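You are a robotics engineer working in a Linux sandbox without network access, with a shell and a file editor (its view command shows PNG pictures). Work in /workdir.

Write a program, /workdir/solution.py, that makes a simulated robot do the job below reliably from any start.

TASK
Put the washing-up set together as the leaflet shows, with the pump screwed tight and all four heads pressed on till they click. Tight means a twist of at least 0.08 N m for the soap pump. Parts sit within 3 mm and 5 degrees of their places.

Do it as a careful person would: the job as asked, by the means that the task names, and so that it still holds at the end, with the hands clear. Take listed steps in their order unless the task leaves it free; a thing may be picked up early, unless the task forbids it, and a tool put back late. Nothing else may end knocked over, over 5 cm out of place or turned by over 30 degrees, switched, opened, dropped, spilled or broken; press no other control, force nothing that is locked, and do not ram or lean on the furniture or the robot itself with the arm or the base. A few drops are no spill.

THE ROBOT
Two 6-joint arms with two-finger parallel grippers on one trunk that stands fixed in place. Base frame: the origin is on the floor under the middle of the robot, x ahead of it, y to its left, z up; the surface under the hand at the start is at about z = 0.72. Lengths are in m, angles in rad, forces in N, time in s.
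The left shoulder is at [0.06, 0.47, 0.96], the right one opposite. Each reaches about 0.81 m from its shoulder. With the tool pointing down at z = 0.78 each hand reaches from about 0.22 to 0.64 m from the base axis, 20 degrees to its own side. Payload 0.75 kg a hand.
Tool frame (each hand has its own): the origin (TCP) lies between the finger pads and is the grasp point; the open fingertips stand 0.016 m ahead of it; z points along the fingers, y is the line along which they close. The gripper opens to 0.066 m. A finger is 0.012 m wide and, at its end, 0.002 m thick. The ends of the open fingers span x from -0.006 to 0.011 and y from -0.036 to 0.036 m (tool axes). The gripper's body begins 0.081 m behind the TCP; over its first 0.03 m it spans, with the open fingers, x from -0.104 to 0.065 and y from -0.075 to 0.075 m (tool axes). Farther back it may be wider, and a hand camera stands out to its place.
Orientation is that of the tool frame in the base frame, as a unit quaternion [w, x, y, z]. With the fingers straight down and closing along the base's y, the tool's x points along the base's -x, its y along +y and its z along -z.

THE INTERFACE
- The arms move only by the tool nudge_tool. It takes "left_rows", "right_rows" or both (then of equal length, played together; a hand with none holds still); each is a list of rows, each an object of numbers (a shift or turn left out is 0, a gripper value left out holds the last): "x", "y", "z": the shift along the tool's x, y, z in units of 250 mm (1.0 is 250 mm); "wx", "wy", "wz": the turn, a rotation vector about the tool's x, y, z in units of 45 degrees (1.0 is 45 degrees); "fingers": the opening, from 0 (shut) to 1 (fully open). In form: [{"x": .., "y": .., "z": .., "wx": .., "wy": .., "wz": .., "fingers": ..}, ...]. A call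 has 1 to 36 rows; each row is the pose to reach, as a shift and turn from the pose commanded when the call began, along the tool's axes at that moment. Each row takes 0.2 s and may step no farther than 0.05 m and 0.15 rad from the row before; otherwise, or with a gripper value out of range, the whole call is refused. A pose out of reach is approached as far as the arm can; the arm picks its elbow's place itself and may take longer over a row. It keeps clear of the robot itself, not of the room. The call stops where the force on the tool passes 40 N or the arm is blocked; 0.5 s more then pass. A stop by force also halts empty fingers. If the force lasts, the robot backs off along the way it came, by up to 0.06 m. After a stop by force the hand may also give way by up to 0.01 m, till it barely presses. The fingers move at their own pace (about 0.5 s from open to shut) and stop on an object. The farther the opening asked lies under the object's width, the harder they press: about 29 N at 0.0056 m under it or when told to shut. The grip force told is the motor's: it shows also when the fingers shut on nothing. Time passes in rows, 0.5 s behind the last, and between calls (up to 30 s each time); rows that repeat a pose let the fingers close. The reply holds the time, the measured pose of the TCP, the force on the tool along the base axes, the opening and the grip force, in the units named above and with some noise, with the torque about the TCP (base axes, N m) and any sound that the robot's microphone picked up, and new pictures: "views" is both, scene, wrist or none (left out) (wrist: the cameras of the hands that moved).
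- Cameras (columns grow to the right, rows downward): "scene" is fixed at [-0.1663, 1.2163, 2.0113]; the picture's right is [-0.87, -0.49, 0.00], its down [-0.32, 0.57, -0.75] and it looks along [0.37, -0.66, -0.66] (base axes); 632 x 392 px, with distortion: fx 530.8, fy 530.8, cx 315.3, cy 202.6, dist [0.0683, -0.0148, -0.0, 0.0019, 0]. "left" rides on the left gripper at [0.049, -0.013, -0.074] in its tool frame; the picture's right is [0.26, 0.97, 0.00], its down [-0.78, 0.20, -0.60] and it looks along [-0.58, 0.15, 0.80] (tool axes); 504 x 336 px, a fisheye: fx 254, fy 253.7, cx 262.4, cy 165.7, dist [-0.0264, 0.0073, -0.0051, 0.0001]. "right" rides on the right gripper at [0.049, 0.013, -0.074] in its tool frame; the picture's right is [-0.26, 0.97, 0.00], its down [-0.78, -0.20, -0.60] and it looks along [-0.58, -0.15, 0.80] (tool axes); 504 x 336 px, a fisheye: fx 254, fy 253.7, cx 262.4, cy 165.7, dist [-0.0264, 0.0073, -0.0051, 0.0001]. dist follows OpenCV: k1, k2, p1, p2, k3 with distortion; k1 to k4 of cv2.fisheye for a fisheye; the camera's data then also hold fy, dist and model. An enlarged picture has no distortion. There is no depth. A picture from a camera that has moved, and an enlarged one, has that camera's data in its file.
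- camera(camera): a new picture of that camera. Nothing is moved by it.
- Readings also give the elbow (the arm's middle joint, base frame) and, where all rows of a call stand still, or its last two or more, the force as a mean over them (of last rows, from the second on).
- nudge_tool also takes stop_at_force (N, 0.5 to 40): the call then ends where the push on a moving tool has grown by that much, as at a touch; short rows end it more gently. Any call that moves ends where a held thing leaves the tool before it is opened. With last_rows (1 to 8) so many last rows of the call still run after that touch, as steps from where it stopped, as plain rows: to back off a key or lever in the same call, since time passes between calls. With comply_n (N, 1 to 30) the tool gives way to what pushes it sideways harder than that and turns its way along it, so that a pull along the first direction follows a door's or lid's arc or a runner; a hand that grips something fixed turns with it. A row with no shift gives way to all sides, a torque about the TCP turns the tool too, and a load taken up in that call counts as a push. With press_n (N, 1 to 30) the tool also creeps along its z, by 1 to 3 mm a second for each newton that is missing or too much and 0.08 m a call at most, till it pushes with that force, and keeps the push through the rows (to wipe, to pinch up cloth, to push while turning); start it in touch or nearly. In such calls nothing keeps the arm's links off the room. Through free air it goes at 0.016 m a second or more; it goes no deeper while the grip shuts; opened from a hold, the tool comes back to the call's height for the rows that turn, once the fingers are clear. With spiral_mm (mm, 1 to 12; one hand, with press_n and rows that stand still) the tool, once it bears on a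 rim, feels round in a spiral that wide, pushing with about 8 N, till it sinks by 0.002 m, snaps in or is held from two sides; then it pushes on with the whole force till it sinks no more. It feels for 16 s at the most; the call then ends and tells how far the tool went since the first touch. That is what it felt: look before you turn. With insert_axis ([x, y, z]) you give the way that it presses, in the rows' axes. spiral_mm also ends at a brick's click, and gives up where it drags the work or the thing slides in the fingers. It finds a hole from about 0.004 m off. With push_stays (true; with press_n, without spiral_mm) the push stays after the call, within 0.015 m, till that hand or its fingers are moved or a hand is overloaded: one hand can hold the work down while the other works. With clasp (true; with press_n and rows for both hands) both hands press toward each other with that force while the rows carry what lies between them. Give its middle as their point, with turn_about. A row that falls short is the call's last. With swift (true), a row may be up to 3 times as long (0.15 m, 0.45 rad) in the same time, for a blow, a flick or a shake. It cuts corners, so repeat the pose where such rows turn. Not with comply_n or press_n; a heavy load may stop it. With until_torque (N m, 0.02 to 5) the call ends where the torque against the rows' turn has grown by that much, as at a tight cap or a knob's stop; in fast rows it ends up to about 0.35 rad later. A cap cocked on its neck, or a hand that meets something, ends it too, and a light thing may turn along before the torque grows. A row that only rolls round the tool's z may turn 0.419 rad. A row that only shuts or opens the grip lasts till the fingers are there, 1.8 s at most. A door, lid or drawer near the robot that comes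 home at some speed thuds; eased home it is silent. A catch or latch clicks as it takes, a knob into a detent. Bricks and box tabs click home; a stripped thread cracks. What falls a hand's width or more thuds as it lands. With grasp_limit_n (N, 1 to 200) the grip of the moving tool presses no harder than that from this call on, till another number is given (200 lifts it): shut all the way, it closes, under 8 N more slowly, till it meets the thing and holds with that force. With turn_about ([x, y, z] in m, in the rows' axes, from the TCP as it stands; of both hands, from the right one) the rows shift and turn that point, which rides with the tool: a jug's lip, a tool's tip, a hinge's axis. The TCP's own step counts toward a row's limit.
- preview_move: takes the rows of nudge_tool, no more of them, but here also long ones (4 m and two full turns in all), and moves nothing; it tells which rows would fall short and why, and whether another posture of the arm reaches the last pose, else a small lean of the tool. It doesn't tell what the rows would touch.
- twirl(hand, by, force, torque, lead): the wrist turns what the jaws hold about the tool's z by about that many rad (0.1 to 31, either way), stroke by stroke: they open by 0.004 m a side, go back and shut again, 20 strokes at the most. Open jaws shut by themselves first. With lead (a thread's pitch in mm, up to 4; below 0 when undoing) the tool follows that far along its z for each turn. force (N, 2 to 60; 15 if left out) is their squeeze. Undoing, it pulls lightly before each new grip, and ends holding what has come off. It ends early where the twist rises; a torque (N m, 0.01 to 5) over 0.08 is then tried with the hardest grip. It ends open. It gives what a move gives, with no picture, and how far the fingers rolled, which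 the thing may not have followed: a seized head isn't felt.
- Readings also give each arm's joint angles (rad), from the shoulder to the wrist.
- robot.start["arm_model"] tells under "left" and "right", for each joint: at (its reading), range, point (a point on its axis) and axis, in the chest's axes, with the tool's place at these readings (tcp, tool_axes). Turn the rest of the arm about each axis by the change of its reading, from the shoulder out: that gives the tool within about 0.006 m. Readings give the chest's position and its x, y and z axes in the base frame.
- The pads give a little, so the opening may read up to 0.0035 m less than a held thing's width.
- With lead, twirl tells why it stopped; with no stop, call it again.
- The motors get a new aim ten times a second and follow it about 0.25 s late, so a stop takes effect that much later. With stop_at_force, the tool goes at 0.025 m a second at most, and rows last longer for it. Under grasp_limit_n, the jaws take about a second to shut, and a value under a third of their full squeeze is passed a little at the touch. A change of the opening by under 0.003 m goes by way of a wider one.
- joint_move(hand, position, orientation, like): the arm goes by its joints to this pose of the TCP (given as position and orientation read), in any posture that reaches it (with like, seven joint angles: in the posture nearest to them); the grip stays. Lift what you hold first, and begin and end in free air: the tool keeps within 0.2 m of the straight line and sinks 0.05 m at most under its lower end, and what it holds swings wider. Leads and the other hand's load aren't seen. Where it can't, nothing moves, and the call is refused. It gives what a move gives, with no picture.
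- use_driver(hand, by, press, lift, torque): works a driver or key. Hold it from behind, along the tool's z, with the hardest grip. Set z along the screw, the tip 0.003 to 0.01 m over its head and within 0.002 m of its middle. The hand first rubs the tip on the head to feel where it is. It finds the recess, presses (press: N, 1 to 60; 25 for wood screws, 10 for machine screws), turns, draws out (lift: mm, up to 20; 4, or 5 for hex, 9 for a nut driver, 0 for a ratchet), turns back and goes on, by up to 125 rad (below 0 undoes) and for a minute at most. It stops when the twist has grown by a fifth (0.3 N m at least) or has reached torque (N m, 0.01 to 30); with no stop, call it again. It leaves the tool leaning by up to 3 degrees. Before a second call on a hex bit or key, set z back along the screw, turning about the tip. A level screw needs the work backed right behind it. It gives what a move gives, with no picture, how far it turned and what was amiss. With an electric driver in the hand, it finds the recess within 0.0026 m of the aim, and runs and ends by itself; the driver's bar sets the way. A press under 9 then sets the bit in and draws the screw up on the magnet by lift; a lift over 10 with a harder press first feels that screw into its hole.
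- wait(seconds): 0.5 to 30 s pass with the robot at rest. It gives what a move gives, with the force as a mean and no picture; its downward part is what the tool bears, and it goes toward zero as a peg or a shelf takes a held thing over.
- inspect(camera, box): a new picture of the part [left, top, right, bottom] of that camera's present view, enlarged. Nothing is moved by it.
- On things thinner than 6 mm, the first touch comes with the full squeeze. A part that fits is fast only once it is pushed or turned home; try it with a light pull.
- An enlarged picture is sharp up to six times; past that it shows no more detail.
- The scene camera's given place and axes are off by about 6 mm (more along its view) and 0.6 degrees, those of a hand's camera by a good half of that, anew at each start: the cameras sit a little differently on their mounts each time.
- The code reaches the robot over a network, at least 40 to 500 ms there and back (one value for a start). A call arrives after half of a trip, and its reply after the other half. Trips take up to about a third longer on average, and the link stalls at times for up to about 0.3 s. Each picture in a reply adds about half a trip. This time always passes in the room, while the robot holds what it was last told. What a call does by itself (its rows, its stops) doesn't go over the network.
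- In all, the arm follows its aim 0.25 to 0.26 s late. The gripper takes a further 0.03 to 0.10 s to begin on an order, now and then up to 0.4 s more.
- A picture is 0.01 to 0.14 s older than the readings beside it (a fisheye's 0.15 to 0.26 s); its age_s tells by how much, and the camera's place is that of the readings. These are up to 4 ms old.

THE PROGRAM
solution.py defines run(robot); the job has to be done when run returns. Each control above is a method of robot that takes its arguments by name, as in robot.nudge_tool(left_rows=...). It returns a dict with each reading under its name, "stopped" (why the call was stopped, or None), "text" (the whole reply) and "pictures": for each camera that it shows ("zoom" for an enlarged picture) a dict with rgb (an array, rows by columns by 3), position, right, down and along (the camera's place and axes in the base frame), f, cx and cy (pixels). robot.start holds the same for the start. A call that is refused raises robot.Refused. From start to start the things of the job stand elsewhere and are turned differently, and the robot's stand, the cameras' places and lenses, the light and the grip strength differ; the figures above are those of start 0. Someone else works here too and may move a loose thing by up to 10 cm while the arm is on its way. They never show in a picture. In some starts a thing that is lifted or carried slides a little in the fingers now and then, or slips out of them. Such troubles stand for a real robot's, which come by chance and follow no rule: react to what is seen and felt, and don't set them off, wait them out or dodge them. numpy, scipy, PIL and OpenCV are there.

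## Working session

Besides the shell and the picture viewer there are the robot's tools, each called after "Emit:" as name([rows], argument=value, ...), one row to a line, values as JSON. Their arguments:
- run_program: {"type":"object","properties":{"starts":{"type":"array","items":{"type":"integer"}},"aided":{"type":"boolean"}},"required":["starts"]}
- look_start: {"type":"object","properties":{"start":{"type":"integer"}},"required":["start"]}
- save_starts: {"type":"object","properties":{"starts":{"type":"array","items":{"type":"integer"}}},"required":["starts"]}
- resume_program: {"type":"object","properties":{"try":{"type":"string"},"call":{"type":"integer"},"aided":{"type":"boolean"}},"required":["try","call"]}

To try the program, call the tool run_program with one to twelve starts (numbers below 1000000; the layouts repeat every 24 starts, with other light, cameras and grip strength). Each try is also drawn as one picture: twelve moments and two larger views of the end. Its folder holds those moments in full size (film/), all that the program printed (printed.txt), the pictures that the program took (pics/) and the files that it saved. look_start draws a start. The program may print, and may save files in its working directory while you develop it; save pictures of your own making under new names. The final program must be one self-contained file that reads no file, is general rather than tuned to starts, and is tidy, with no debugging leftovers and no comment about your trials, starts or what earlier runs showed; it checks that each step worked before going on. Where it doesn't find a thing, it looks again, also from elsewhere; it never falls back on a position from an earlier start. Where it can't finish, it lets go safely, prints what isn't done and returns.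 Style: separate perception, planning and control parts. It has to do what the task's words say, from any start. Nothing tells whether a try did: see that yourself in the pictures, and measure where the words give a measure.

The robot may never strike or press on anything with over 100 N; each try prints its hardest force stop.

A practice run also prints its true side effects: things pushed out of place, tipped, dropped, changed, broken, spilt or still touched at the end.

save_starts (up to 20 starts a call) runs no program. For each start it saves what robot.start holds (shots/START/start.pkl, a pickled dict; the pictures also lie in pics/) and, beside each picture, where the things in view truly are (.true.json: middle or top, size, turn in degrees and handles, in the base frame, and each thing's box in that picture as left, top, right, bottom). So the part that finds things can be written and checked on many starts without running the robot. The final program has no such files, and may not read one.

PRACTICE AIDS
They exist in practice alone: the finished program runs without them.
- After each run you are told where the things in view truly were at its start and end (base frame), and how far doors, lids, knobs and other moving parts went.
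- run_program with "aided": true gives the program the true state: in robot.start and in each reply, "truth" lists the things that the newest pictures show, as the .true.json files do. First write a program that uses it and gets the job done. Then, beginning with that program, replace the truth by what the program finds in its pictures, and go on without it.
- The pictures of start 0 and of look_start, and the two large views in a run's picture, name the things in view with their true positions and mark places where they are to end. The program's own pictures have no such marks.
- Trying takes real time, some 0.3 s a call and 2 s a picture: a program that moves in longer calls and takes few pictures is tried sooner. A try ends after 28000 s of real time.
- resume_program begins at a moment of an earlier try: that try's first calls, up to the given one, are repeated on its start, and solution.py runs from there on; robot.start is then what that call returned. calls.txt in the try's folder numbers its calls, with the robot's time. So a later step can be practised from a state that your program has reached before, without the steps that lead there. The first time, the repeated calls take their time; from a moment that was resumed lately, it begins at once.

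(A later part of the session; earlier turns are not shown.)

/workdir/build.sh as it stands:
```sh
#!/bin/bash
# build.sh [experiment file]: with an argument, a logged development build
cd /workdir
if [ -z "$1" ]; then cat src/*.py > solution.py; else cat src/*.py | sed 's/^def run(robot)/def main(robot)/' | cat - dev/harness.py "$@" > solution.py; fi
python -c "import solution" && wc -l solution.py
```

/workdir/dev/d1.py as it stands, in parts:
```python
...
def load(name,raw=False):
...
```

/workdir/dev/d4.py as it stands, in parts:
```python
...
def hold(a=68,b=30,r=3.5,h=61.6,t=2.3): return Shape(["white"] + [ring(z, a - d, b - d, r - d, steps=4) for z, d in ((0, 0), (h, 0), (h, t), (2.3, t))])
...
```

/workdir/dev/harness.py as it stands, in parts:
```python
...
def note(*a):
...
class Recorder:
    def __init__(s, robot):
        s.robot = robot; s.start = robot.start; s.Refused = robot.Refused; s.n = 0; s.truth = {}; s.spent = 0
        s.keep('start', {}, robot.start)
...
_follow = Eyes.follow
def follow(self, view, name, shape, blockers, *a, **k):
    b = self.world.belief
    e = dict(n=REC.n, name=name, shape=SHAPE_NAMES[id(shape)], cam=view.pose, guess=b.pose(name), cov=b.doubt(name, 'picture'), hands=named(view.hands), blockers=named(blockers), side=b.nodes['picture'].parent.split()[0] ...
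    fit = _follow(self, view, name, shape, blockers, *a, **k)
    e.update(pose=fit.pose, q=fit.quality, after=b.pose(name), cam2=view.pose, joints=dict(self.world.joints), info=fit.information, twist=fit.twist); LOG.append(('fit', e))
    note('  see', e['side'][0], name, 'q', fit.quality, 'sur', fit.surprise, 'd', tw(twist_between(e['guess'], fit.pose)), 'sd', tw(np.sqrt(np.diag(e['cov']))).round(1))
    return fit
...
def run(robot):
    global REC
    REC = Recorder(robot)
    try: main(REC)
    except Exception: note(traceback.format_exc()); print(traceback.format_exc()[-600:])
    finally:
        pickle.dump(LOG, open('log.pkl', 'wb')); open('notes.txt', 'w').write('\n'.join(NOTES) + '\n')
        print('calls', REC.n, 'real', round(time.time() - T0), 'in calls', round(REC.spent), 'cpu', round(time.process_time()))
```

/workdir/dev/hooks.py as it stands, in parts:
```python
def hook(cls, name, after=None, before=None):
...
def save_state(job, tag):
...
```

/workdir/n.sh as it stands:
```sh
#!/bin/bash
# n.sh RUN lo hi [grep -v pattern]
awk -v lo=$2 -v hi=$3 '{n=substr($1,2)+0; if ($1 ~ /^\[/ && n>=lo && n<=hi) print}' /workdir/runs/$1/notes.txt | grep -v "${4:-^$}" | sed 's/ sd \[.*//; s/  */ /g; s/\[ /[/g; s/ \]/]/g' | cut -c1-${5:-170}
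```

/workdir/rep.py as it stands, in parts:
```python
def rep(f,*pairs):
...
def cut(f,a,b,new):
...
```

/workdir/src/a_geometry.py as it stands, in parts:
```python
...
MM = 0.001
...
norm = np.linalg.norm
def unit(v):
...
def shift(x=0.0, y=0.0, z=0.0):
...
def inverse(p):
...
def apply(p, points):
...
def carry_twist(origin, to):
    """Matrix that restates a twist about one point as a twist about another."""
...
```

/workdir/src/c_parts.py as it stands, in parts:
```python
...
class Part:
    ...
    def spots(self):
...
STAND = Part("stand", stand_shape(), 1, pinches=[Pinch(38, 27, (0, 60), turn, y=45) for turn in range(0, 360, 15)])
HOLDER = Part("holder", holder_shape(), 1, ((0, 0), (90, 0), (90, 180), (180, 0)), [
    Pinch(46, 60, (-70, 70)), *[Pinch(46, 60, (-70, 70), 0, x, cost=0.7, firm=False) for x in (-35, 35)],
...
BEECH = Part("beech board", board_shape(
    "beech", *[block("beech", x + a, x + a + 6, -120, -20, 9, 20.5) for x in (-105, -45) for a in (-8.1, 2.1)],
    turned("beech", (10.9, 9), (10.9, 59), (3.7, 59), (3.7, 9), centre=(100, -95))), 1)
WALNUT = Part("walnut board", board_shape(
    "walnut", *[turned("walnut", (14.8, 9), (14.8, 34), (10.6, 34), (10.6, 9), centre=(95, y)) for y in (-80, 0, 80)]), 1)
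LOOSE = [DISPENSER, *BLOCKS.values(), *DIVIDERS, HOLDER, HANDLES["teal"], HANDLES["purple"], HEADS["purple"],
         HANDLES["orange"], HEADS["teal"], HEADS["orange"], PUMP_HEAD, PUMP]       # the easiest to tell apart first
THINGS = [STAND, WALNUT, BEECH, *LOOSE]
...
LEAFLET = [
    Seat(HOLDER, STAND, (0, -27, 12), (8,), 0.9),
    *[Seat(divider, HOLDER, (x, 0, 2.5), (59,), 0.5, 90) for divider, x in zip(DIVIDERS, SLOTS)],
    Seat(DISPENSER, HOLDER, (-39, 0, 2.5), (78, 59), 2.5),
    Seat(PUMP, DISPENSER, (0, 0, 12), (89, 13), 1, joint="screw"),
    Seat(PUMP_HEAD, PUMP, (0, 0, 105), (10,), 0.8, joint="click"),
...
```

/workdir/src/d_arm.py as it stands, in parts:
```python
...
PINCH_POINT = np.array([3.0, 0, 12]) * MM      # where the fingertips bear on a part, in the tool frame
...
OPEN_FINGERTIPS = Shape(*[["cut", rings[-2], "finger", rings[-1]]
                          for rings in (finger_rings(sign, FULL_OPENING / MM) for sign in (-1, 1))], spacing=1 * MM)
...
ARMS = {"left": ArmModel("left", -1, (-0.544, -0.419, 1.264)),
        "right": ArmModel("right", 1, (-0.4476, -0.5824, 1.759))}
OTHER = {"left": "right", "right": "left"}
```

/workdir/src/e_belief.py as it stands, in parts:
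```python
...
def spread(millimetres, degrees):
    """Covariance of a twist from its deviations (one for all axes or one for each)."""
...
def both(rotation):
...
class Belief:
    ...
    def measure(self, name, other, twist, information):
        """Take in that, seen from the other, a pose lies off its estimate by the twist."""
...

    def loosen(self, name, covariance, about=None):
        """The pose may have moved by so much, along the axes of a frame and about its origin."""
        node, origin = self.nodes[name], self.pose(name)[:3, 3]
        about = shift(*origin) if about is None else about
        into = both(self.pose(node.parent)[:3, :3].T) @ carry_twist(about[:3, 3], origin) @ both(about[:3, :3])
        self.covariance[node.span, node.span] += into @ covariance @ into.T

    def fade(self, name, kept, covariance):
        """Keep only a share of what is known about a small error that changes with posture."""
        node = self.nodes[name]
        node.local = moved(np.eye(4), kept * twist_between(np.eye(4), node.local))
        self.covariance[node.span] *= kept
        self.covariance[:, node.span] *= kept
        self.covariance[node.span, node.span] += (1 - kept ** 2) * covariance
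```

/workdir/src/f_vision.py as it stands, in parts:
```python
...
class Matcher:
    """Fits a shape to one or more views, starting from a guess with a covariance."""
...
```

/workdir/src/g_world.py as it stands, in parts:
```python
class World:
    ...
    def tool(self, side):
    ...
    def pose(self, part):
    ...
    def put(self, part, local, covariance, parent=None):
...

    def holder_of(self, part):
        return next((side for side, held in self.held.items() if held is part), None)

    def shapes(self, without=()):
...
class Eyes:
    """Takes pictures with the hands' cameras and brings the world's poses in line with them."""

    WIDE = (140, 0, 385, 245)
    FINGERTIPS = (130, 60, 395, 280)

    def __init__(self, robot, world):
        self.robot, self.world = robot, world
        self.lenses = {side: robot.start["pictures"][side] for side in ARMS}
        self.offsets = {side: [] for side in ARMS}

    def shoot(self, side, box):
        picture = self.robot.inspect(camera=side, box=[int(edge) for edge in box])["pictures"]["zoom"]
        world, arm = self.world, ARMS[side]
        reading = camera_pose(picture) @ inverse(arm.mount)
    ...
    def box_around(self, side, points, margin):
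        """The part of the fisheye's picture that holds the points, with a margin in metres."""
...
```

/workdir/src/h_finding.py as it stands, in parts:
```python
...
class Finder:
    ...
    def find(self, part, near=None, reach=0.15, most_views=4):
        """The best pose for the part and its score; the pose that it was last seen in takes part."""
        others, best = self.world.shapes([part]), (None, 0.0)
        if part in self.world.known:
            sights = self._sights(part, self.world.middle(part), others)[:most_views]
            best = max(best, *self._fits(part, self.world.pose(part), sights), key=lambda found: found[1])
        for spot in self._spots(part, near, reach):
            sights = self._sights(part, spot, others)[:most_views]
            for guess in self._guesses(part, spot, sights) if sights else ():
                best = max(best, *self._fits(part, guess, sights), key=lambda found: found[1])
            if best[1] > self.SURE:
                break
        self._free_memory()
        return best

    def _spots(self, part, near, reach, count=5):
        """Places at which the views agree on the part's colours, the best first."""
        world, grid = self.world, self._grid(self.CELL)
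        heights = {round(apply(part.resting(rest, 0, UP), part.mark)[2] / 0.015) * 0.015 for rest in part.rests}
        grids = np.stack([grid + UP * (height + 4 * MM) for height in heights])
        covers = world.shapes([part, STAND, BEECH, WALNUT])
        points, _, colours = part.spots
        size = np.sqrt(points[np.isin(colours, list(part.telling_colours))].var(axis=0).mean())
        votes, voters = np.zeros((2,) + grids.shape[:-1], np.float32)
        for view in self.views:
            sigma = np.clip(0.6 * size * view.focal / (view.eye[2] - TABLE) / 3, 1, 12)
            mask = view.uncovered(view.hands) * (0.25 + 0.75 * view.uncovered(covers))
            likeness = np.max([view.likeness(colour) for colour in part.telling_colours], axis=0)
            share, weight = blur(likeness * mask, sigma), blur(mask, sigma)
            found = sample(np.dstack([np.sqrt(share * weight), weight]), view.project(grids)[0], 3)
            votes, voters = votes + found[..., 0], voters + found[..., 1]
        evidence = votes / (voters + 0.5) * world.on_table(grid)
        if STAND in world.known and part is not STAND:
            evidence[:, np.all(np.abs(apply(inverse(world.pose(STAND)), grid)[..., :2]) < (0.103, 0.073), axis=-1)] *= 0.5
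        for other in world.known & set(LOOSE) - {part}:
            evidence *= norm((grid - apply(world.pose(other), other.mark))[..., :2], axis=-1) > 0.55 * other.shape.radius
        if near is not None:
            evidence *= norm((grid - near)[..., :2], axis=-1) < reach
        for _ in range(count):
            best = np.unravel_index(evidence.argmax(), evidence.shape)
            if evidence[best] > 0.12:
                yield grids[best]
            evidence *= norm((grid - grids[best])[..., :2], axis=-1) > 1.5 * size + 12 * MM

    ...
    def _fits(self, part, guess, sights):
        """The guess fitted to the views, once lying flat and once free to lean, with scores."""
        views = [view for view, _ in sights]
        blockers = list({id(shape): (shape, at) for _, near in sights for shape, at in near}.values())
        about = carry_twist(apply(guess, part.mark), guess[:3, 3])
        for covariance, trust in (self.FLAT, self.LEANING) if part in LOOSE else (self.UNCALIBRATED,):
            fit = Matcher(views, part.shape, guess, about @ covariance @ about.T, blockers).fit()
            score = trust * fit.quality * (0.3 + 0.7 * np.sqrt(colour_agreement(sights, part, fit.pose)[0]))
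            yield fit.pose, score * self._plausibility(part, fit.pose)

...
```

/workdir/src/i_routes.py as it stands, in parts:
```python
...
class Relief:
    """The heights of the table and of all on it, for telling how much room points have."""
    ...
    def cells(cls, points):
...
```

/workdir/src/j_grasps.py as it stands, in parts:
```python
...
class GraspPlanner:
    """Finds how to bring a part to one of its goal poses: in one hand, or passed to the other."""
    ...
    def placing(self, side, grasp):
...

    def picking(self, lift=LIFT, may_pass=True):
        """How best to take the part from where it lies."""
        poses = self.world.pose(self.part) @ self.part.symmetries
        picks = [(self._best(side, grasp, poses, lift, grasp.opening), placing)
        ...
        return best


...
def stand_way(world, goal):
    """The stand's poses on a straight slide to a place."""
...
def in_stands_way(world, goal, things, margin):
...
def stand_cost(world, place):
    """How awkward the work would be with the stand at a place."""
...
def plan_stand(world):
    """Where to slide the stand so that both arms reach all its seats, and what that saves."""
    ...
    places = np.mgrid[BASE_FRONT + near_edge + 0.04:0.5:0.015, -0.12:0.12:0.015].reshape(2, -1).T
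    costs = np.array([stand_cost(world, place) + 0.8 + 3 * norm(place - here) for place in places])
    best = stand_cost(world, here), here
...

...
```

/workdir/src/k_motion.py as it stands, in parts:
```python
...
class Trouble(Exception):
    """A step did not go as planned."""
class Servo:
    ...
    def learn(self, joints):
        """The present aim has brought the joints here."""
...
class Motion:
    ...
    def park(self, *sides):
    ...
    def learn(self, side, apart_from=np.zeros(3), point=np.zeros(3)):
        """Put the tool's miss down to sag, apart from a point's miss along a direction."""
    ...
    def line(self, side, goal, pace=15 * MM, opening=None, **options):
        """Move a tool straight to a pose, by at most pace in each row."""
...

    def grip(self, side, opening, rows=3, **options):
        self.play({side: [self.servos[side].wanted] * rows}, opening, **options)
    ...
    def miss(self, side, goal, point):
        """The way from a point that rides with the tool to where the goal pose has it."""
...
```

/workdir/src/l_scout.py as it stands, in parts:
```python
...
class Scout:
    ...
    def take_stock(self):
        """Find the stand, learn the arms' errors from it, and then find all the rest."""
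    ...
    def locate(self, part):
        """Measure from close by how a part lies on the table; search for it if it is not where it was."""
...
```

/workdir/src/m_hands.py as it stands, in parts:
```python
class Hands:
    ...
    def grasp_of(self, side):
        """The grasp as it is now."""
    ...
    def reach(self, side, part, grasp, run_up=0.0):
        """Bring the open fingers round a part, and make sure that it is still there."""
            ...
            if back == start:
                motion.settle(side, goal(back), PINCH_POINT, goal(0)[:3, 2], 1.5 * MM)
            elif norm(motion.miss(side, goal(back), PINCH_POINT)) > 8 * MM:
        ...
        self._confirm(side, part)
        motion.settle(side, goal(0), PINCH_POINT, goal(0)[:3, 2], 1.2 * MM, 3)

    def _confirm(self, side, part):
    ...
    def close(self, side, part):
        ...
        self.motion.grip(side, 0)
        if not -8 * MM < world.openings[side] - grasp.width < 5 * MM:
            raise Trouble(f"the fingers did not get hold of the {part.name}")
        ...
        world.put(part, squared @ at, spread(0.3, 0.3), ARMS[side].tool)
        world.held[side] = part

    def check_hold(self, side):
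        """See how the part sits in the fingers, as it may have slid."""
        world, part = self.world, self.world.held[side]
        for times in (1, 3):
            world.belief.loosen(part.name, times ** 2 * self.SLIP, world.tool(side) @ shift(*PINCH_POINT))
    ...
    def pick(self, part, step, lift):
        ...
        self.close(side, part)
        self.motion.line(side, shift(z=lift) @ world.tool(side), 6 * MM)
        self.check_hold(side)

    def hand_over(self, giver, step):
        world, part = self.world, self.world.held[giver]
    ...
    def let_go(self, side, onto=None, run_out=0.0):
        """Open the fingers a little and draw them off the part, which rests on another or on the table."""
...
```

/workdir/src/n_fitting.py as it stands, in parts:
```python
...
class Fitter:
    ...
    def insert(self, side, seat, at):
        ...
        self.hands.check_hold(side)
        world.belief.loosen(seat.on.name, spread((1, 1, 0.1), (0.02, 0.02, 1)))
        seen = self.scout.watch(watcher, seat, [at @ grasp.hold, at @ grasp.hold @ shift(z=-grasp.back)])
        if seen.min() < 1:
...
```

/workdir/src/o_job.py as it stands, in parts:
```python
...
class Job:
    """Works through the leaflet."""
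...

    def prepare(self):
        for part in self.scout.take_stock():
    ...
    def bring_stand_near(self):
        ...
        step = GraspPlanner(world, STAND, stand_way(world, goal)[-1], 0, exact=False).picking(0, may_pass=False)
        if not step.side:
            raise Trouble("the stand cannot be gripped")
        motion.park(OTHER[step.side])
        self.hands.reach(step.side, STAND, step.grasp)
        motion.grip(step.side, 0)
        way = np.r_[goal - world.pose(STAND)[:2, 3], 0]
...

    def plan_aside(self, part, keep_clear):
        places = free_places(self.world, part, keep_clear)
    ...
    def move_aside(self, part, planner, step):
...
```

View /workdir/tmp/a.png

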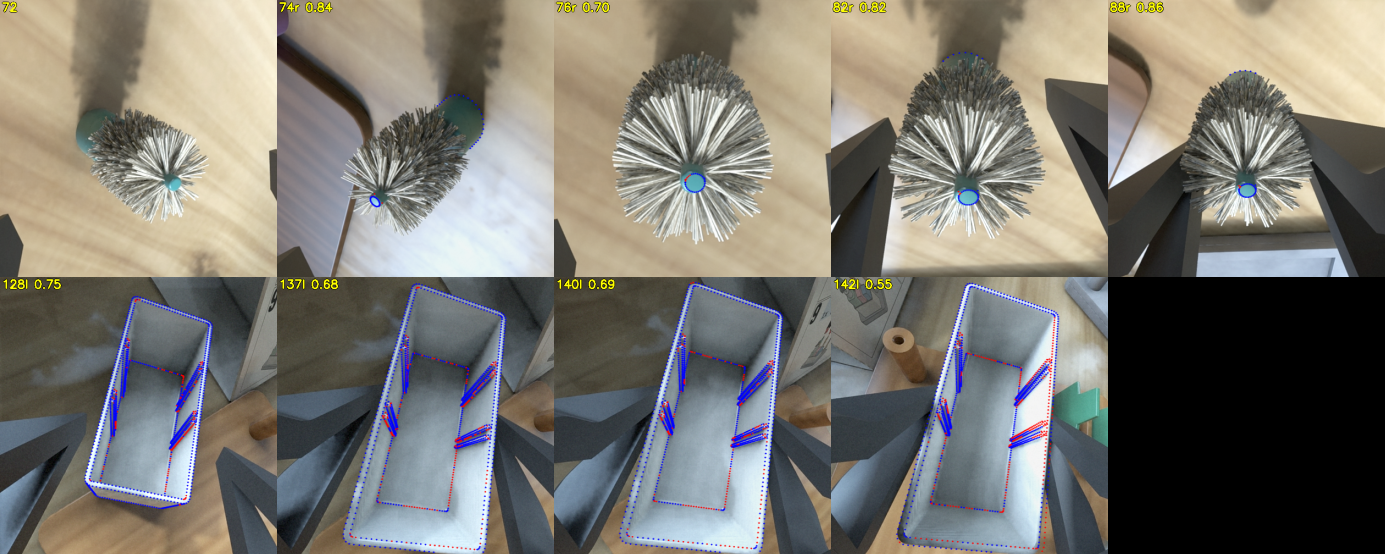

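```bash
cd /workdir && cat > tmp/ed.py <<'EOF'
import sys;sys.path.insert(0,'/workdir')
from rep import *
rep('c','((0, 0), (90, 0), (90, 180), (180, 0))','((0, 0), (90, 0), (90, 180))')
cut('e','    def loosen','    def fade','''    def loosen(self, name, covariance):
        """The pose may have moved by so much, along the base axes."""
        node = self.nodes[name]
        into = both(self.pose(node.parent)[:3, :3].T)
        self.covariance[node.span, node.span] += into @ covariance @ into.T

''')
cut('g','    def follow',None,'''    def follow(self, view, name, shape, blockers, jump=None):
        """Match a shape in the newest view; a good match corrects the belief.

        A jump is the covariance of a move that it may have made; that is believed if it fits clearly better.
        """
        belief, taken = self.world.belief, np.zeros((6, 6))
        guess, doubt = belief.pose(name), belief.doubt(name, "picture")
        fit = Matcher([view], shape, guess, doubt, blockers).fit()
        for times, unless in () if jump is None else ((1, 0.9), (9, 0.55)):
            if fit.quality < unless:
                other = Matcher([view], shape, guess, doubt + times * jump, blockers).fit()
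                if other.quality > fit.quality + 0.06:
                    fit, taken = other, times * jump
        if fit.quality >= self.SEEN:
            belief.loosen(name, taken)
            belief.measure(name, "picture", fit.twist, fit.information)
            view.pose, view.hands = belief.pose("picture"), self.world.hands()
        return fit

    def track(self, view, part, jump=None):
        return self.follow(view, part.name, part.shape, self.world.shapes([part]), jump).quality >= self.SEEN

    def look_at_fingers(self, side):
        view = self.shoot(side, self.FINGERTIPS)
        view.hands = []
        self.follow(view, ARMS[side].tool, OPEN_FINGERTIPS, [])

    def look(self, side, *parts, focus=None):
        """Take a picture of the parts and say of each whether it was about where it was expected."""
        world = self.world
        if focus is None:
            focus = np.vstack([apply(world.pose(part), part.shape.corners) for part in parts])
        doubt = max(np.trace(world.belief.doubt(part.name, ARMS[side].camera)[:3, :3]) for part in parts)
        view = self.shoot(side, self.box_around(side, focus, 10 * MM + 1.5 * np.sqrt(doubt)))
        return [self.track(view, part, world.jump(part)) for part in parts]
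''')
rep('g','''    FINGERTIPS = (130, 60, 395, 280)
''','''    FINGERTIPS = (130, 60, 395, 280)
    SEEN = 0.4
''','''    def holder_of(self''','''    def jump(self, part):
        """How a part may have moved unseen: slid between the fingertips, or been nudged where it stands."""
        side = self.holder_of(part)
        if side is None:
            return spread((2, 2, 0.05), (0.02, 0.02, 2)) if part is STAND else spread(2, 3)
        pinch = self.tool(side) @ shift(*PINCH_POINT)
        into = carry_twist(pinch[:3, 3], self.pose(part)[:3, 3]) @ both(pinch[:3, :3])
        return into @ spread((2.5, 0.6, 2.5), (2, 5, 2)) @ into.T

    def riders(self, part):
        """All that has been fitted onto a part."""
        first = [other for other in THINGS if other in self.known and self.belief.nodes[other.name].parent == part.name]
        return first + [rider for other in first for rider in self.riders(other)]

    def holder_of(self''')
cut('m','    SLIP = ','    def __init__','')
cut('m','        for times in (1, 3)','    def pick','''        world.belief.loosen(part.name, 0.02 * world.jump(part))
        if not self.eyes.look(side, part)[0]:
            raise Trouble(f"the {part.name} is not seen in the hand")

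    def holds(self, side):
        """Whether the fingers are still on their part."""
        part = self.world.held.get(side)
        return part is not None and self._grips(side) and self.eyes.look(side, part)[0]

    def _grips(self, side):
        return -8 * MM < self.world.openings[side] - self.grasps[side].width < 5 * MM

''')
rep('m','if not -8 * MM < world.openings[side] - grasp.width < 5 * MM:','if not self._grips(side):','goal(0)[:3, 2], 1.2 * MM, 3)','goal(0)[:3, 2], 2.2 * MM, 4)','goal(0)[:3, 2], 1.5 * MM)','goal(0)[:3, 2], 2 * MM)',
'''        world.held[side] = part
''','''        world.held[side] = part
        world.belief.loosen(part.name, 0.1 * world.jump(part))
''','''        self.motion.line(side, shift(z=lift) @ world.tool(side), 6 * MM)
''','''        self.motion.rise(side, lift)
''')
rep('k','''    def grip(self''','''    def rise(self, side, height):
        """Go straight up, in stages, as the arm sags by an unknown amount when it takes up a load."""
        start = self.world.tool(side)
        for stage in np.linspace(0, height, 2 + int(height / 0.03))[1:]:
            self.line(side, shift(z=stage) @ start, 7 * MM)
            self.learn(side)

    def grip(self''')
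rep('h','''        others, best = self.world.shapes([part]), (None, 0.0)
''','''        others, best = self.world.shapes([part, *self.world.riders(part)]), (None, 0.0)
''','covers = world.shapes([part, STAND, BEECH, WALNUT])','covers = world.shapes([part, *world.riders(part), STAND, BEECH, WALNUT])',
'for other in world.known & set(LOOSE) - {part}:\n','for other in world.known & set(LOOSE) - {part, *world.riders(part), *world.held.values()}:\n',
'''        about = carry_twist(apply(guess''','''        blockers += [(rider.shape, guess @ inverse(self.world.pose(part)) @ self.world.pose(rider))
                     for rider in self.world.riders(part)]
        about = carry_twist(apply(guess''')
rep('j','stand_cost(world, place) + 0.8 + 3','stand_cost(world, place) + 1.3 + 3')
cut('o','    def prepare','    def plan_aside','''    def attempt(self, action, *arguments, tries=5):
        """Do something, beginning again after each trouble."""
        for left in reversed(range(tries)):
            try:
                return action(*arguments)
            except Trouble as trouble:
                print(f"Trouble: {trouble}.")
                self.recover()
                if not left:
                    raise

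    def recover(self):
        """Get the hands into free air, with whatever they still hold."""
        world, hands = self.world, self.hands
        for side in sorted(hands.grasps, key=lambda s: s in world.held):
            if hands.holds(side):
                points = apply(world.pose(world.held[side]), world.held[side].spots[0])
                sunk = (Relief(world).layers[Relief.cells(points)][:, 4] - points[:, 2]).max()
                self.motion.rise(side, max(sunk + 20 * MM, 0))
            else:
                hands.let_go(side)

    def prepare(self):
        for part in self.scout.take_stock():
            self.scout.locate(part)

    def bring_stand_near(self):
        """Slide the stand to where both arms can work on it."""
        world = self.world
        self.scout.locate(STAND)
        goal = plan_stand(world)
        if norm(goal - world.pose(STAND)[:2, 3]) > 20 * MM:
            for part in in_stands_way(world, goal, LOOSE, 28 * MM):
                self.attempt(self.clear_away, part, stand_way(world, goal))
            step = GraspPlanner(world, STAND, stand_way(world, goal)[-1], 0, exact=False).picking(0, may_pass=False)
            if not step.side:
                raise Trouble("the stand cannot be gripped")
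            self.hands.slide_stand(step, goal)
            self.scout.locate(STAND)

    def clear_away(self, part, keep_clear):
        if not self.world.holder_of(part):
            self.scout.locate(part)
        self.move_aside(part, *self.plan_aside(part, keep_clear))

''')
rep('o','''        if not step.side:
            raise Trouble(f"the {part.name} cannot be gripped where it lies")
        self.hands.pick(part, step, planner.LIFT)
        step = planner.placing(step.side, self.hands.grasp_of(step.side))
''','''        if not self.world.holder_of(part):
            if not step.side:
                raise Trouble(f"the {part.name} cannot be gripped where it lies")
            self.hands.pick(part, step, planner.LIFT)
        side = self.world.holder_of(part)
        step = planner.placing(side, self.hands.grasp_of(side))
''')
rep('m','''    def hand_over''','''    def slide_stand(self, step, goal):
        """The stand is too heavy to lift, so it is drawn over the table by its middle socket."""
        world, motion, side = self.world, self.motion, step.side
        motion.park(OTHER[side])
        self.reach(side, STAND, step.grasp)
        motion.grip(side, 0)
        aim = shift(z=2 * MM) @ world.tool(side)
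        for _ in range(8):
            way = goal - world.pose(STAND)[:2, 3]
            if norm(way) < 10 * MM or not self._grips(side):
                break
            before, aim = world.tool(side), shift(*unit(way) * min(norm(way), 0.06)) @ aim
            motion.line(side, aim, 6 * MM)
            gone = -motion.miss(side, before, PINCH_POINT)
            world.put(STAND, shift(*gone[:2]) @ world.pose(STAND), spread((4, 4, 0.3), (0.2, 0.2, 5)))
            self._confirm(side, STAND)
        self.let_go(side)

    def hand_over''')
rep('n','        world.belief.loosen(seat.on.name, spread((1, 1, 0.1), (0.02, 0.02, 1)))\n','''        for part in (seat.on, seat.part):
            world.belief.loosen(part.name, 0.1 * world.jump(part))
''')
EOF
python tmp/ed.py
cat >> dev/hooks.py <<'EOF'
hook(Trouble, '__init__', lambda s, r, *a: note('TROUBLE', *a))
EOF
cat > dev/x6.py <<'EOF'
def main(robot):
    job = Job(robot); job.prepare(); job.attempt(job.bring_stand_near, tries=3)
    for seat in LEAFLET[:5]: job.attempt(job.fit, seat, tries=2)
    save_state(job, 'end')
EOF
sed -i 's/print(traceback.format_exc()\[-600:\])/print(traceback.format_exc()[-200:])/' dev/harness.py
export LAY=4; ./build.sh dev/hooks.py dev/fakex.py dev/x6.py && python dev/fake.py $LAY;  ./build.sh dev/hooks.py dev/x6.py
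```

```text
2460 solution.py
calls 472 real 30 in calls 0 cpu 38
2450 solution.py
```

Emit:
run_program(starts=[0,2,3,4], aided=true)

```text
start 0: the program ran to its end; ended at 509 s after 246 calls; force stops 0; side effects: none; picture: runs/019_start0/film.png
truly, at the start (base frame, m): stone sink stand middle [0.373, 0.003, 0.748], turned 129.0 degrees; white sponge holder middle [0.66, 0.41, 0.76], turned 174.0 degrees; green divider middle [0.493, 0.225, 0.768], turned -90.0 degrees; green divider middle [0.552, 0.225, 0.768], turned -90.0 degrees; green soap dispenser middle [0.376, 0.419, 0.744], turned 6.0 degrees; pink sponge block middle [0.37, 0.311, 0.762], turned 104.0 degrees; blue scouring block middle [0.621, 0.326, 0.771], turned 25.0 degrees; teal tipped brush handle middle [0.695, -0.385, 0.784], turned -90.0 degrees; orange tipped brush handle middle [0.695, -0.225, 0.784], turned -90.0 degrees; purple tipped brush handle middle [0.695, -0.305, 0.784], turned -90.0 degrees; soap pump middle [0.562, 0.457, 0.736], turned 17.0 degrees; pump head middle [0.595, 0.152, 0.73], turned -121.0 degrees; teal bottle brush head middle [0.538, -0.256, 0.764], turned 35.0 degrees; orange pot brush head middle [0.556, -0.471, 0.745], turned 179.0 degrees; purple sponge head middle [0.395, -0.287, 0.739], turned 77.0 degrees; beech drying board middle [0.6, 0.295, 0.749], turned -90.0 degrees
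truly, at the end (base frame, m): stone sink stand middle [0.343, 0.028, 0.748], turned 117.0 degrees; white sponge holder middle [0.367, 0.04, 0.763], turned 117.0 degrees; green divider middle [0.493, 0.225, 0.768], turned -90.0 degrees; green divider middle [0.552, 0.225, 0.768], turned -90.0 degrees; green soap dispenser middle [0.376, 0.419, 0.744], turned 6.0 degrees; pink sponge block middle [0.37, 0.311, 0.762], turned 104.0 degrees; blue scouring block middle [0.621, 0.326, 0.771], turned 25.0 degrees; teal tipped brush handle middle [0.695, -0.385, 0.784], turned -90.0 degrees; orange tipped brush handle middle [0.695, -0.225, 0.784], turned -90.0 degrees; purple tipped brush handle middle [0.695, -0.305, 0.784], turned -90.0 degrees; soap pump middle [0.568, 0.465, 0.734], turned 19.0 degrees; pump head middle [0.595, 0.152, 0.73], turned -121.0 degrees; teal bottle brush head middle [0.538, -0.256, 0.764], turned 35.0 degrees; orange pot brush head middle [0.556, -0.471, 0.745], turned 179.0 degrees; purple sponge head middle [0.395, -0.287, 0.739], turned 77.0 degrees; beech drying board middle [0.6, 0.295, 0.749], turned -90.0 degrees
Trouble: the divider 1 was not found.
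Trouble: the divider 1 was not found.

    self.scout.locate(part)
    ~~~~~~~~~~~~~~~~~^^^^^^
  File "solution.py", line 1958, in locate
    raise Trouble(f"the {part.name} was not found")
<run_path>.Trouble: the divider 1 was not found

calls 246 real 508 in calls 376 cpu 105

start 2: the program ran to its end; ended at 376 s after 242 calls; force stops 0; side effects: none; picture: runs/019_start2/film.png
truly, at the start (base frame, m): stone sink stand middle [0.539, -0.121, 0.748], turned 70.0 degrees; white sponge holder middle [0.565, 0.104, 0.76], turned 102.0 degrees; green divider middle [0.443, 0.125, 0.768], turned -90.0 degrees; green divider middle [0.502, 0.125, 0.768], turned -90.0 degrees; green soap dispenser middle [0.377, 0.22, 0.775], turned -141.0 degrees; pink sponge block middle [0.481, 0.25, 0.771], turned -147.0 degrees; blue scouring block middle [0.386, 0.357, 0.762], turned 125.0 degrees; teal tipped brush handle middle [0.645, -0.485, 0.784], turned -90.0 degrees; orange tipped brush handle middle [0.645, -0.325, 0.784], turned -90.0 degrees; purple tipped brush handle middle [0.645, -0.405, 0.784], turned -90.0 degrees; soap pump middle [0.701, 0.306, 0.735], turned 162.0 degrees; pump head middle [0.549, 0.346, 0.729], turned -162.0 degrees; teal bottle brush head middle [0.451, -0.326, 0.764], turned -17.0 degrees; orange pot brush head middle [0.639, -0.635, 0.745], turned -109.0 degrees; purple sponge head middle [0.421, -0.438, 0.762], turned -180.0 degrees; walnut drying board middle [0.55, -0.405, 0.737], turned -90.0 degrees
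truly, at the end (base frame, m): stone sink stand middle [0.328, -0.031, 0.748], turned 75.0 degrees; white sponge holder middle [0.354, -0.037, 0.763], turned 75.0 degrees; green divider middle [0.35, -0.048, 0.775], turned -15.0 degrees; green divider middle [0.361, -0.01, 0.775], turned -15.0 degrees; green soap dispenser middle [0.372, 0.219, 0.775], turned -138.0 degrees; pink sponge block middle [0.475, 0.253, 0.771], turned -147.0 degrees; blue scouring block middle [0.386, 0.357, 0.762], turned 125.0 degrees; teal tipped brush handle middle [0.645, -0.485, 0.784], turned -90.0 degrees; orange tipped brush handle middle [0.645, -0.325, 0.784], turned -90.0 degrees; purple tipped brush handle middle [0.645, -0.405, 0.784], turned -90.0 degrees; soap pump middle [0.701, 0.306, 0.735], turned 162.0 degrees; pump head middle [0.549, 0.349, 0.729], turned -161.0 degrees; teal bottle brush head middle [0.451, -0.326, 0.764], turned -17.0 degrees; orange pot brush head middle [0.639, -0.635, 0.745], turned -109.0 degrees; purple sponge head middle [0.421, -0.438, 0.762], turned -180.0 degrees; beech drying board middle [0.543, 0.197, 0.749], turned -91.0 degrees
Trouble: a move ended early: out of reach.
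Trouble: a move ended early: out of reach.
^^^^^^^^^^^^^^^^^^^^^^^^^^^^^^^^^^^^^^^^^^^^^^^^^^^
  File "solution.py", line 1797, in play
    raise Trouble(f"a move ended early: {cut_short}")
<run_path>.Trouble: a move ended early: out of reach

calls 242 real 429 in calls 326 cpu 76

start 3: the program ran to its end; ended at 493 s after 251 calls; force stops 2, the hardest at 40 N; side effects: st divider1 is still touched; picture: runs/019_start3/film.png
truly, at the start (base frame, m): stone sink stand middle [0.547, -0.008, 0.748], turned -54.0 degrees; white sponge holder middle [0.714, 0.305, 0.758], turned -45.0 degrees; green divider middle [0.443, 0.225, 0.768], turned -90.0 degrees; green divider middle [0.502, 0.225, 0.768], turned -90.0 degrees; green soap dispenser middle [0.293, 0.174, 0.77], turned -110.0 degrees; pink sponge block middle [0.326, 0.266, 0.743], turned 84.0 degrees; blue scouring block middle [0.343, 0.419, 0.734], turned 15.0 degrees; teal tipped brush handle middle [0.645, -0.385, 0.784], turned -90.0 degrees; orange tipped brush handle middle [0.645, -0.225, 0.784], turned -90.0 degrees; purple tipped brush handle middle [0.645, -0.305, 0.784], turned -90.0 degrees; soap pump middle [0.414, 0.333, 0.743], turned 120.0 degrees; pump head middle [0.548, 0.462, 0.73], turned 70.0 degrees; teal bottle brush head middle [0.381, -0.135, 0.755], turned 5.0 degrees; orange pot brush head middle [0.466, -0.299, 0.754], turned 111.0 degrees; purple sponge head middle [0.395, -0.249, 0.753], turned 129.0 degrees; beech drying board middle [0.55, 0.295, 0.749], turned -90.0 degrees
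truly, at the end (base frame, m): stone sink stand middle [0.34, -0.007, 0.748], turned -44.0 degrees; white sponge holder middle [0.322, -0.026, 0.764], turned -43.0 degrees; green divider middle [0.434, 0.574, 0.721], turned 91.0 degrees; green divider middle [0.318, -0.012, 0.842], turned -133.0 degrees; green soap dispenser middle [0.293, 0.174, 0.77], turned -110.0 degrees; pink sponge block middle [0.326, 0.266, 0.743], turned 84.0 degrees; blue scouring block middle [0.337, 0.43, 0.734], turned -120.0 degrees; orange tipped brush handle middle [0.645, -0.225, 0.784], turned -90.0 degrees; purple tipped brush handle middle [0.645, -0.305, 0.784], turned -90.0 degrees; soap pump middle [0.364, 0.392, 0.735], turned 131.0 degrees; pump head middle [0.548, 0.462, 0.73], turned 70.0 degrees; teal bottle brush head middle [0.524, -0.475, 0.755], turned -43.0 degrees; orange pot brush head middle [0.466, -0.299, 0.754], turned 111.0 degrees; purple sponge head middle [0.395, -0.249, 0.753], turned 129.0 degrees; beech drying board middle [0.41, 0.023, 0.821], turned -134.0 degrees; walnut drying board middle [0.55, -0.305, 0.737], turned -90.0 degrees
Trouble: a move ended early: stopped in row 1 (left hand): the force on the tool passed its limit at 40 N (the readings are from after the stop); the commanded pose is now the measured one.
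Trouble: a move ended early: stopped in row 1 (left hand): the force on the tool passed its limit at 40 N (the readings are from after the stop); the commanded pose is now the measured one.
<run_path>.Trouble: a move ended early: stopped in row 1 (left hand): the force on the tool passed its limit at 40 N (the readings are from after the stop); the commanded pose is now the measured one

calls 251 real 502 in calls 405 cpu 71

start 4: the program ran to its end; ended at 537 s after 332 calls; force stops 2, the hardest at 44 N; side effects: st board l is still touched; st divider1 is still touched; picture: runs/019_start4/film.png
truly, at the start (base frame, m): stone sink stand middle [0.548, -0.111, 0.748], turned 90.0 degrees; white sponge holder middle [0.684, 0.244, 0.76], turned -113.0 degrees; green divider middle [0.442, 0.125, 0.768], turned -90.0 degrees; green divider middle [0.502, 0.125, 0.768], turned -90.0 degrees; green soap dispenser middle [0.585, 0.085, 0.779], turned 68.0 degrees; pink sponge block middle [0.426, -0.067, 0.762], turned 79.0 degrees; blue scouring block middle [0.312, 0.294, 0.762], turned -41.0 degrees; teal tipped brush handle middle [0.645, -0.485, 0.784], turned -90.0 degrees; orange tipped brush handle middle [0.645, -0.325, 0.784], turned -90.0 degrees; purple tipped brush handle middle [0.645, -0.405, 0.784], turned -90.0 degrees; soap pump middle [0.482, 0.209, 0.744], turned -57.0 degrees; pump head middle [0.653, -0.095, 0.73], turned -168.0 degrees; teal bottle brush head middle [0.772, -0.344, 0.738], turned 102.0 degrees; orange pot brush head middle [0.497, -0.344, 0.754], turned 139.0 degrees; purple sponge head middle [0.347, -0.056, 0.753], turned -20.0 degrees; walnut drying board middle [0.55, -0.405, 0.737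], turned -90.0 degrees
truly, at the end (base frame, m): stone sink stand middle [0.298, -0.043, 0.747], turned 95.0 degrees; white sponge holder middle [0.325, -0.042, 0.763], turned 95.0 degrees; green divider middle [0.327, -0.053, 0.775], turned 5.0 degrees; green divider middle [0.329, -0.015, 0.868], turned 3.0 degrees; green soap dispenser middle [0.615, 0.442, 0.744], turned 97.0 degrees; pink sponge block middle [0.517, -0.449, 0.771], turned 0.0 degrees; blue scouring block middle [0.31, 0.294, 0.762], turned -39.0 degrees; teal tipped brush handle middle [0.645, -0.485, 0.784], turned -90.0 degrees; orange tipped brush handle middle [0.645, -0.325, 0.784], turned -90.0 degrees; purple tipped brush handle middle [0.645, -0.405, 0.784], turned -90.0 degrees; soap pump middle [0.25, 0.489, 0.736], turned 131.0 degrees; pump head middle [0.653, -0.095, 0.73], turned -168.0 degrees; teal bottle brush head middle [0.772, -0.344, 0.738], turned 102.0 degrees; orange pot brush head middle [0.497, -0.344, 0.754], turned 139.0 degrees; purple sponge head middle [0.367, -0.249, 0.753], turned -43.0 degrees; beech drying board middle [0.313, 0.088, 0.822], turned -22.0 degrees
Trouble: the fingers met something on their way to the pink block.
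Trouble: the stand is not where it was.
Trouble: a move ended early: stopped in row 3 (left hand): the force on the tool passed its limit at 43 N (the readings are from after the stop); the commanded pose is now the measured one.
Trouble: a move ended early: stopped in row 2 (left hand): the force on the tool passed its limit at 44 N (the readings are from after the stop); the commanded pose is now the measured one.
<run_path>.Trouble: a move ended early: stopped in row 2 (left hand): the force on the tool passed its limit at 44 N (the readings are from after the stop); the commanded pose is now the measured one

calls 332 real 543 in calls 434 cpu 87
```

```bash
cd /workdir && for s in 0 2 3 4; do echo == $s; ./n.sh 019_start$s 66 400 "see\|line\|lower\|grip" | cut -c1-120; done; cat runs/019_start3/calls.txt | sed -n 1,3p
```

```text
== 0
[69] FIND stand 2 0.59 [374 0 720] tilt 0 yaw 128 true-err [1. -3. 1.] tilt 0 yaw 129.0
[69] PLAN stand aside 0.0 r p[0 45 38] a0 t0
[89] FIND stand 2 0.61 [344 28 720] tilt 0 yaw 117 true-err [1. 0. 1.] tilt 0 yaw 117.0
[89] STATE holder cpu 45 real 220
[93] FIND holder 2 0.41 [665 407 729] tilt 0 yaw 173 true-err [5. -3. 0.] tilt 0 yaw 174.0
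[101] FIND holder 4 0.52 [664 407 730] tilt 0 yaw 173 true-err [4. -3. 1.] tilt 0 yaw 174.0
[105] FIND holder 2 0.45 [664 407 729] tilt 0 yaw 173 true-err [4. -3. -0.] tilt 0 yaw 174.0
[105] PLAN holder exact 0.5 l p[0 0 46] a20 t20
[139] FITTED holder [-0.9 0.5 0.4] [0.5 -0. 0.]
[139] STATE divider 1 cpu 71 real 331
[144] FIND divider 1 2 0.41 [558 224 729] tilt 3 yaw 90 true-err [4. -1. -0.] tilt 4 yaw -90.0
[152] FIND divider 1 4 0.47 [557 224 729] tilt 2 yaw 90 true-err [3. -1. 0.] tilt 4 yaw -90.0
[156] FIND divider 1 2 0.35 [557 224 729] tilt 3 yaw 89 true-err [3. -1. -0.] tilt 4 yaw -90.0
[190] FIND divider 1 22 0.48 [556 224 729] tilt 2 yaw 90 true-err [2. -1. -0.] tilt 4 yaw -90.0
[195] FIND divider 1 2 0.41 [558 224 729] tilt 3 yaw 90 true-err [4. -1. -0.] tilt 4 yaw -90.0
[195] TROUBLE the divider 1 was not found
[195] STATE divider 1 cpu 89 real 428
[203] FIND divider 1 4 0.47 [556 224 729] tilt 2 yaw 90 true-err [3. -1. -0.] tilt 4 yaw -90.0
[207] FIND divider 1 2 0.36 [557 224 729] tilt 3 yaw 89 true-err [3. -1. 0.] tilt 4 yaw -90.0
[241] FIND divider 1 22 0.49 [555 224 729] tilt 2 yaw 90 true-err [2. -1. -0.] tilt 4 yaw -90.0
[246] FIND divider 1 2 0.35 [559 225 729] tilt 5 yaw 90 true-err [4. -1. -0.] tilt 4 yaw -90.0
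[246] TROUBLE the divider 1 was not found
[246] Traceback (most recent call last):
== 2
[69] FIND stand 2 0.68 [541 -120 720] tilt 0 yaw 70 true-err [2. 1. 1.] tilt 0 yaw 70.0
[69] PLAN stand aside 0.2 r p[0 45 38] a10 t10
[93] FIND stand 2 0.66 [331 -31 719] tilt 0 yaw 75 true-err [3. 0. 0.] tilt 0 yaw 75.0
[93] STATE holder cpu 48 real 211
[98] FIND holder 2 0.47 [568 103 728] tilt 0 yaw 103 true-err [3. -1. -1.] tilt 0 yaw 102.0
[98] PLAN holder exact 1.6 l p[0 0 46] a20 t20
[136] FITTED holder [-0.3 -0.1 0.8] [0.3 0.2 0.2]
[136] STATE divider 1 cpu 56 real 277
[141] FIND divider 1 2 0.42 [447 124 729] tilt 3 yaw 90 true-err [3. -1. 0.] tilt 4 yaw -90.0
[149] FIND divider 1 4 0.54 [448 124 729] tilt 3 yaw 90 true-err [3. -1. -0.] tilt 4 yaw -90.0
[153] FIND divider 1 2 0.49 [448 124 729] tilt 3 yaw 90 true-err [3. -0. 0.] tilt 4 yaw -90.0
[153] PLAN divider 1 exact 0.4 l p[0 0 67] a20 t20
[196] FITTED divider 1 [-0.7 1.4 2.3] [-0.3 0.2 -0.2]
[196] STATE divider 2 cpu 70 real 364
[201] FIND divider 2 2 0.49 [508 124 729] tilt 3 yaw 90 true-err [4. -1. -0.] tilt 4 yaw -90.0
[201] PLAN divider 2 exact 0.2 l p[0 0 67] a10 t11
[240] FITTED divider 2 [0. -1.4 0.8] [0.6 -0.1 0.]
[240] STATE dispenser cpu 75 real 426
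[241] TEXT nudge_tool None ['right hand out of reach, approached as far as the arm can: row 1 (row 1: the arm would meet
[241] TROUBLE a move ended early: out of reach
[241] STATE dispenser cpu 76 real 428
[242] TEXT nudge_tool None ['right hand out of reach, approached as far as the arm can: row 1 (row 1: the arm would meet
[242] TROUBLE a move ended early: out of reach
[242] Traceback (most recent call last):
== 3
[69] FIND stand 2 0.69 [545 -8 720] tilt 0 yaw -54 true-err [-2. 0. 1.] tilt 0 yaw -54.0
[73] FIND teal head 2 0.62 [378 -134 720] tilt 0 yaw 1 true-err [-3. 1. -0.] tilt 0 yaw 5.0
[73] PLAN teal head aside 0.0 r p[0 0 38] a0 t0
[96] PLAN stand aside 1.3 l p[0 45 38] a40 t40
[120] FIND stand 2 0.68 [337 -5 719] tilt 0 yaw -44 true-err [-3. 2. 0.] tilt 0 yaw -44.0
[120] STATE holder cpu 45 real 265
[125] FIND holder 2 0.52 [708 306 728] tilt 6 yaw -45 true-err [-2. 1. 0.] tilt 6 yaw -45.0
[125] PLAN holder exact 3.5 l p[-35 0 46] a60 t56
[125] PLAN holder aside 1.1 l p[0 0 46] a50 t46
[155] FIND holder 2 0.54 [546 75 720] tilt 0 yaw -1 true-err [-3. 1. -1.] tilt 0 yaw -1.0
[155] PLAN holder exact 0.8 l p[0 0 46] a20 t20
[188] FITTED holder [1. -0.5 0.3] [-0. 0.2 0.2]
[188] STATE divider 1 cpu 60 real 370
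[193] FIND divider 1 2 0.46 [503 226 729] tilt 4 yaw 90 true-err [-2. 1. -0.] tilt 4 yaw -90.0
[193] PLAN divider 1 exact 0.2 l p[0 0 67] a0 t4
[206] TEXT nudge_tool None ['heard: thud']
[232] TEXT nudge_tool stopped in row 1 (left hand): the force on the tool passed its limit at 40 N (the readings are fro
[232] TROUBLE a move ended early: stopped in row 1 (left hand): the force on the tool passed its limit at 40 N (the read
[234] TEXT nudge_tool None ['stops so far: 1, the hardest at 40 N']
[234] STATE divider 1 cpu 67 real 457
[235] TEXT nudge_tool None ['stops so far: 1, the hardest at 40 N']
[236] TEXT nudge_tool None ['stops so far: 1, the hardest at 40 N']
[238] TEXT nudge_tool None ['stops so far: 1, the hardest at 40 N']
[240] TEXT nudge_tool None ['stops so far: 1, the hardest at 40 N']
[242] TEXT nudge_tool None ['stops so far: 1, the hardest at 40 N']
[243] TEXT nudge_tool None ['stops so far: 1, the hardest at 40 N']
[245] TEXT nudge_tool None ['stops so far: 1, the hardest at 40 N']
[247] TEXT nudge_tool None ['stops so far: 1, the hardest at 40 N']
[248] TEXT nudge_tool None ['stops so far: 1, the hardest at 40 N']
[249] TEXT nudge_tool stopped in row 1 (left hand): the force on the tool passed its limit at 40 N (the readings are fro
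[249] TROUBLE a move ended early: stopped in row 1 (left hand): the force on the tool passed its limit at 40 N (the read
[251] TEXT nudge_tool None ['stops so far: 2, the hardest at 40 N']
[251] Traceback (most recent call last):
== 4
[69] FIND stand 2 0.63 [551 -112 720] tilt 0 yaw 91 true-err [3. -1. 1.] tilt 0 yaw 90.0
[73] FIND pink block 2 0.56 [428 -67 719] tilt 0 yaw 80 true-err [3. -0. -0.] tilt 0 yaw 79.0
[73] PLAN pink block aside 0.0 r p[0 0 72] a0 t1
[79] TROUBLE the fingers met something on their way to the pink block
[85] FIND pink block 2 0.62 [428 -68 719] tilt 0 yaw 80 true-err [2. -1. -0.] tilt 0 yaw 79.0
[85] PLAN pink block aside 0.0 r p[0 0 72] a0 t0
[110] FIND purple head 2 0.61 [349 -56 720] tilt 0 yaw -7 true-err [2. -0. 0.] tilt 0 yaw -20.0
[110] PLAN purple head aside 0.0 r p[0 0 36] a0 t1
[134] PLAN stand aside 0.7 r p[0 45 38] a0 t0
[136] TROUBLE the stand is not where it was
[136] STATE stand cpu 47 real 247
[140] FIND stand 2 0.64 [557 -82 719] tilt 0 yaw 89 true-err [3. -0. 0.] tilt 0 yaw 89.0
[140] PLAN stand aside 1.6 r p[0 45 38] a20 t20
[165] FIND stand 2 0.56 [299 -44 719] tilt 0 yaw 95 true-err [2. -1. -0.] tilt 0 yaw 95.0
[165] STATE holder cpu 51 real 295
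[170] FIND holder 2 0.47 [687 243 730] tilt 0 yaw -113 true-err [3. -0. 0.] tilt 0 yaw -113.0
[170] PLAN holder exact none
[170] PLAN holder aside 1.5 l p[67 0 51] a30 t30
[200] FIND holder 2 0.49 [571 401 721] tilt 1 yaw -150 true-err [3. -0. 1.] tilt 0 yaw -150.0
[200] PLAN holder exact 0.1 l p[0 0 46] a10 t10
[230] FITTED holder [-0.9 -0.3 0.4] [0.4 0. -0.1]
[230] STATE divider 1 cpu 67 real 387
[235] FIND divider 1 2 0.4 [447 124 729] tilt 3 yaw 90 true-err [3. -1. 0.] tilt 4 yaw -90.0
[243] FIND divider 1 4 0.4 [446 124 729] tilt 2 yaw 90 true-err [3. -1. -1.] tilt 4 yaw -90.0
[247] FIND divider 1 2 0.46 [447 124 729] tilt 3 yaw 90 true-err [3. -1. 0.] tilt 4 yaw -90.0
[247] PLAN divider 1 exact 0.6 l p[0 0 67] a20 t21
[296] FITTED divider 1 [0.4 1.3 3.3] [-1. -2.1 1.3]
[296] STATE divider 2 cpu 80 real 478
[301] FIND divider 2 2 0.47 [508 124 729] tilt 3 yaw 90 true-err [3. -1. -1.] tilt 4 yaw -90.0
[301] PLAN divider 2 exact 0.2 l p[0 0 67] a10 t11
[326] TEXT nudge_tool stopped in row 3 (left hand): the force on the tool passed its limit at 43 N (the readings are fro
[326] TROUBLE a move ended early: stopped in row 3 (left hand): the force on the tool passed its limit at 43 N (the read
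[328] TEXT nudge_tool None ['stops so far: 1, the hardest at 43 N']
[328] STATE divider 2 cpu 86 real 535
[329] TEXT nudge_tool None ['stops so far: 1, the hardest at 43 N']
[330] TEXT nudge_tool stopped in row 2 (left hand): the force on the tool passed its limit at 44 N (the readings are fro
[330] TROUBLE a move ended early: stopped in row 2 (left hand): the force on the tool passed its limit at 44 N (the read
[332] TEXT nudge_tool None ['stops so far: 2, the hardest at 44 N']
[332] Traceback (most recent call last):
1 3.2 s nudge_tool
2 3.6 s inspect
3 4.2 s inspect
```

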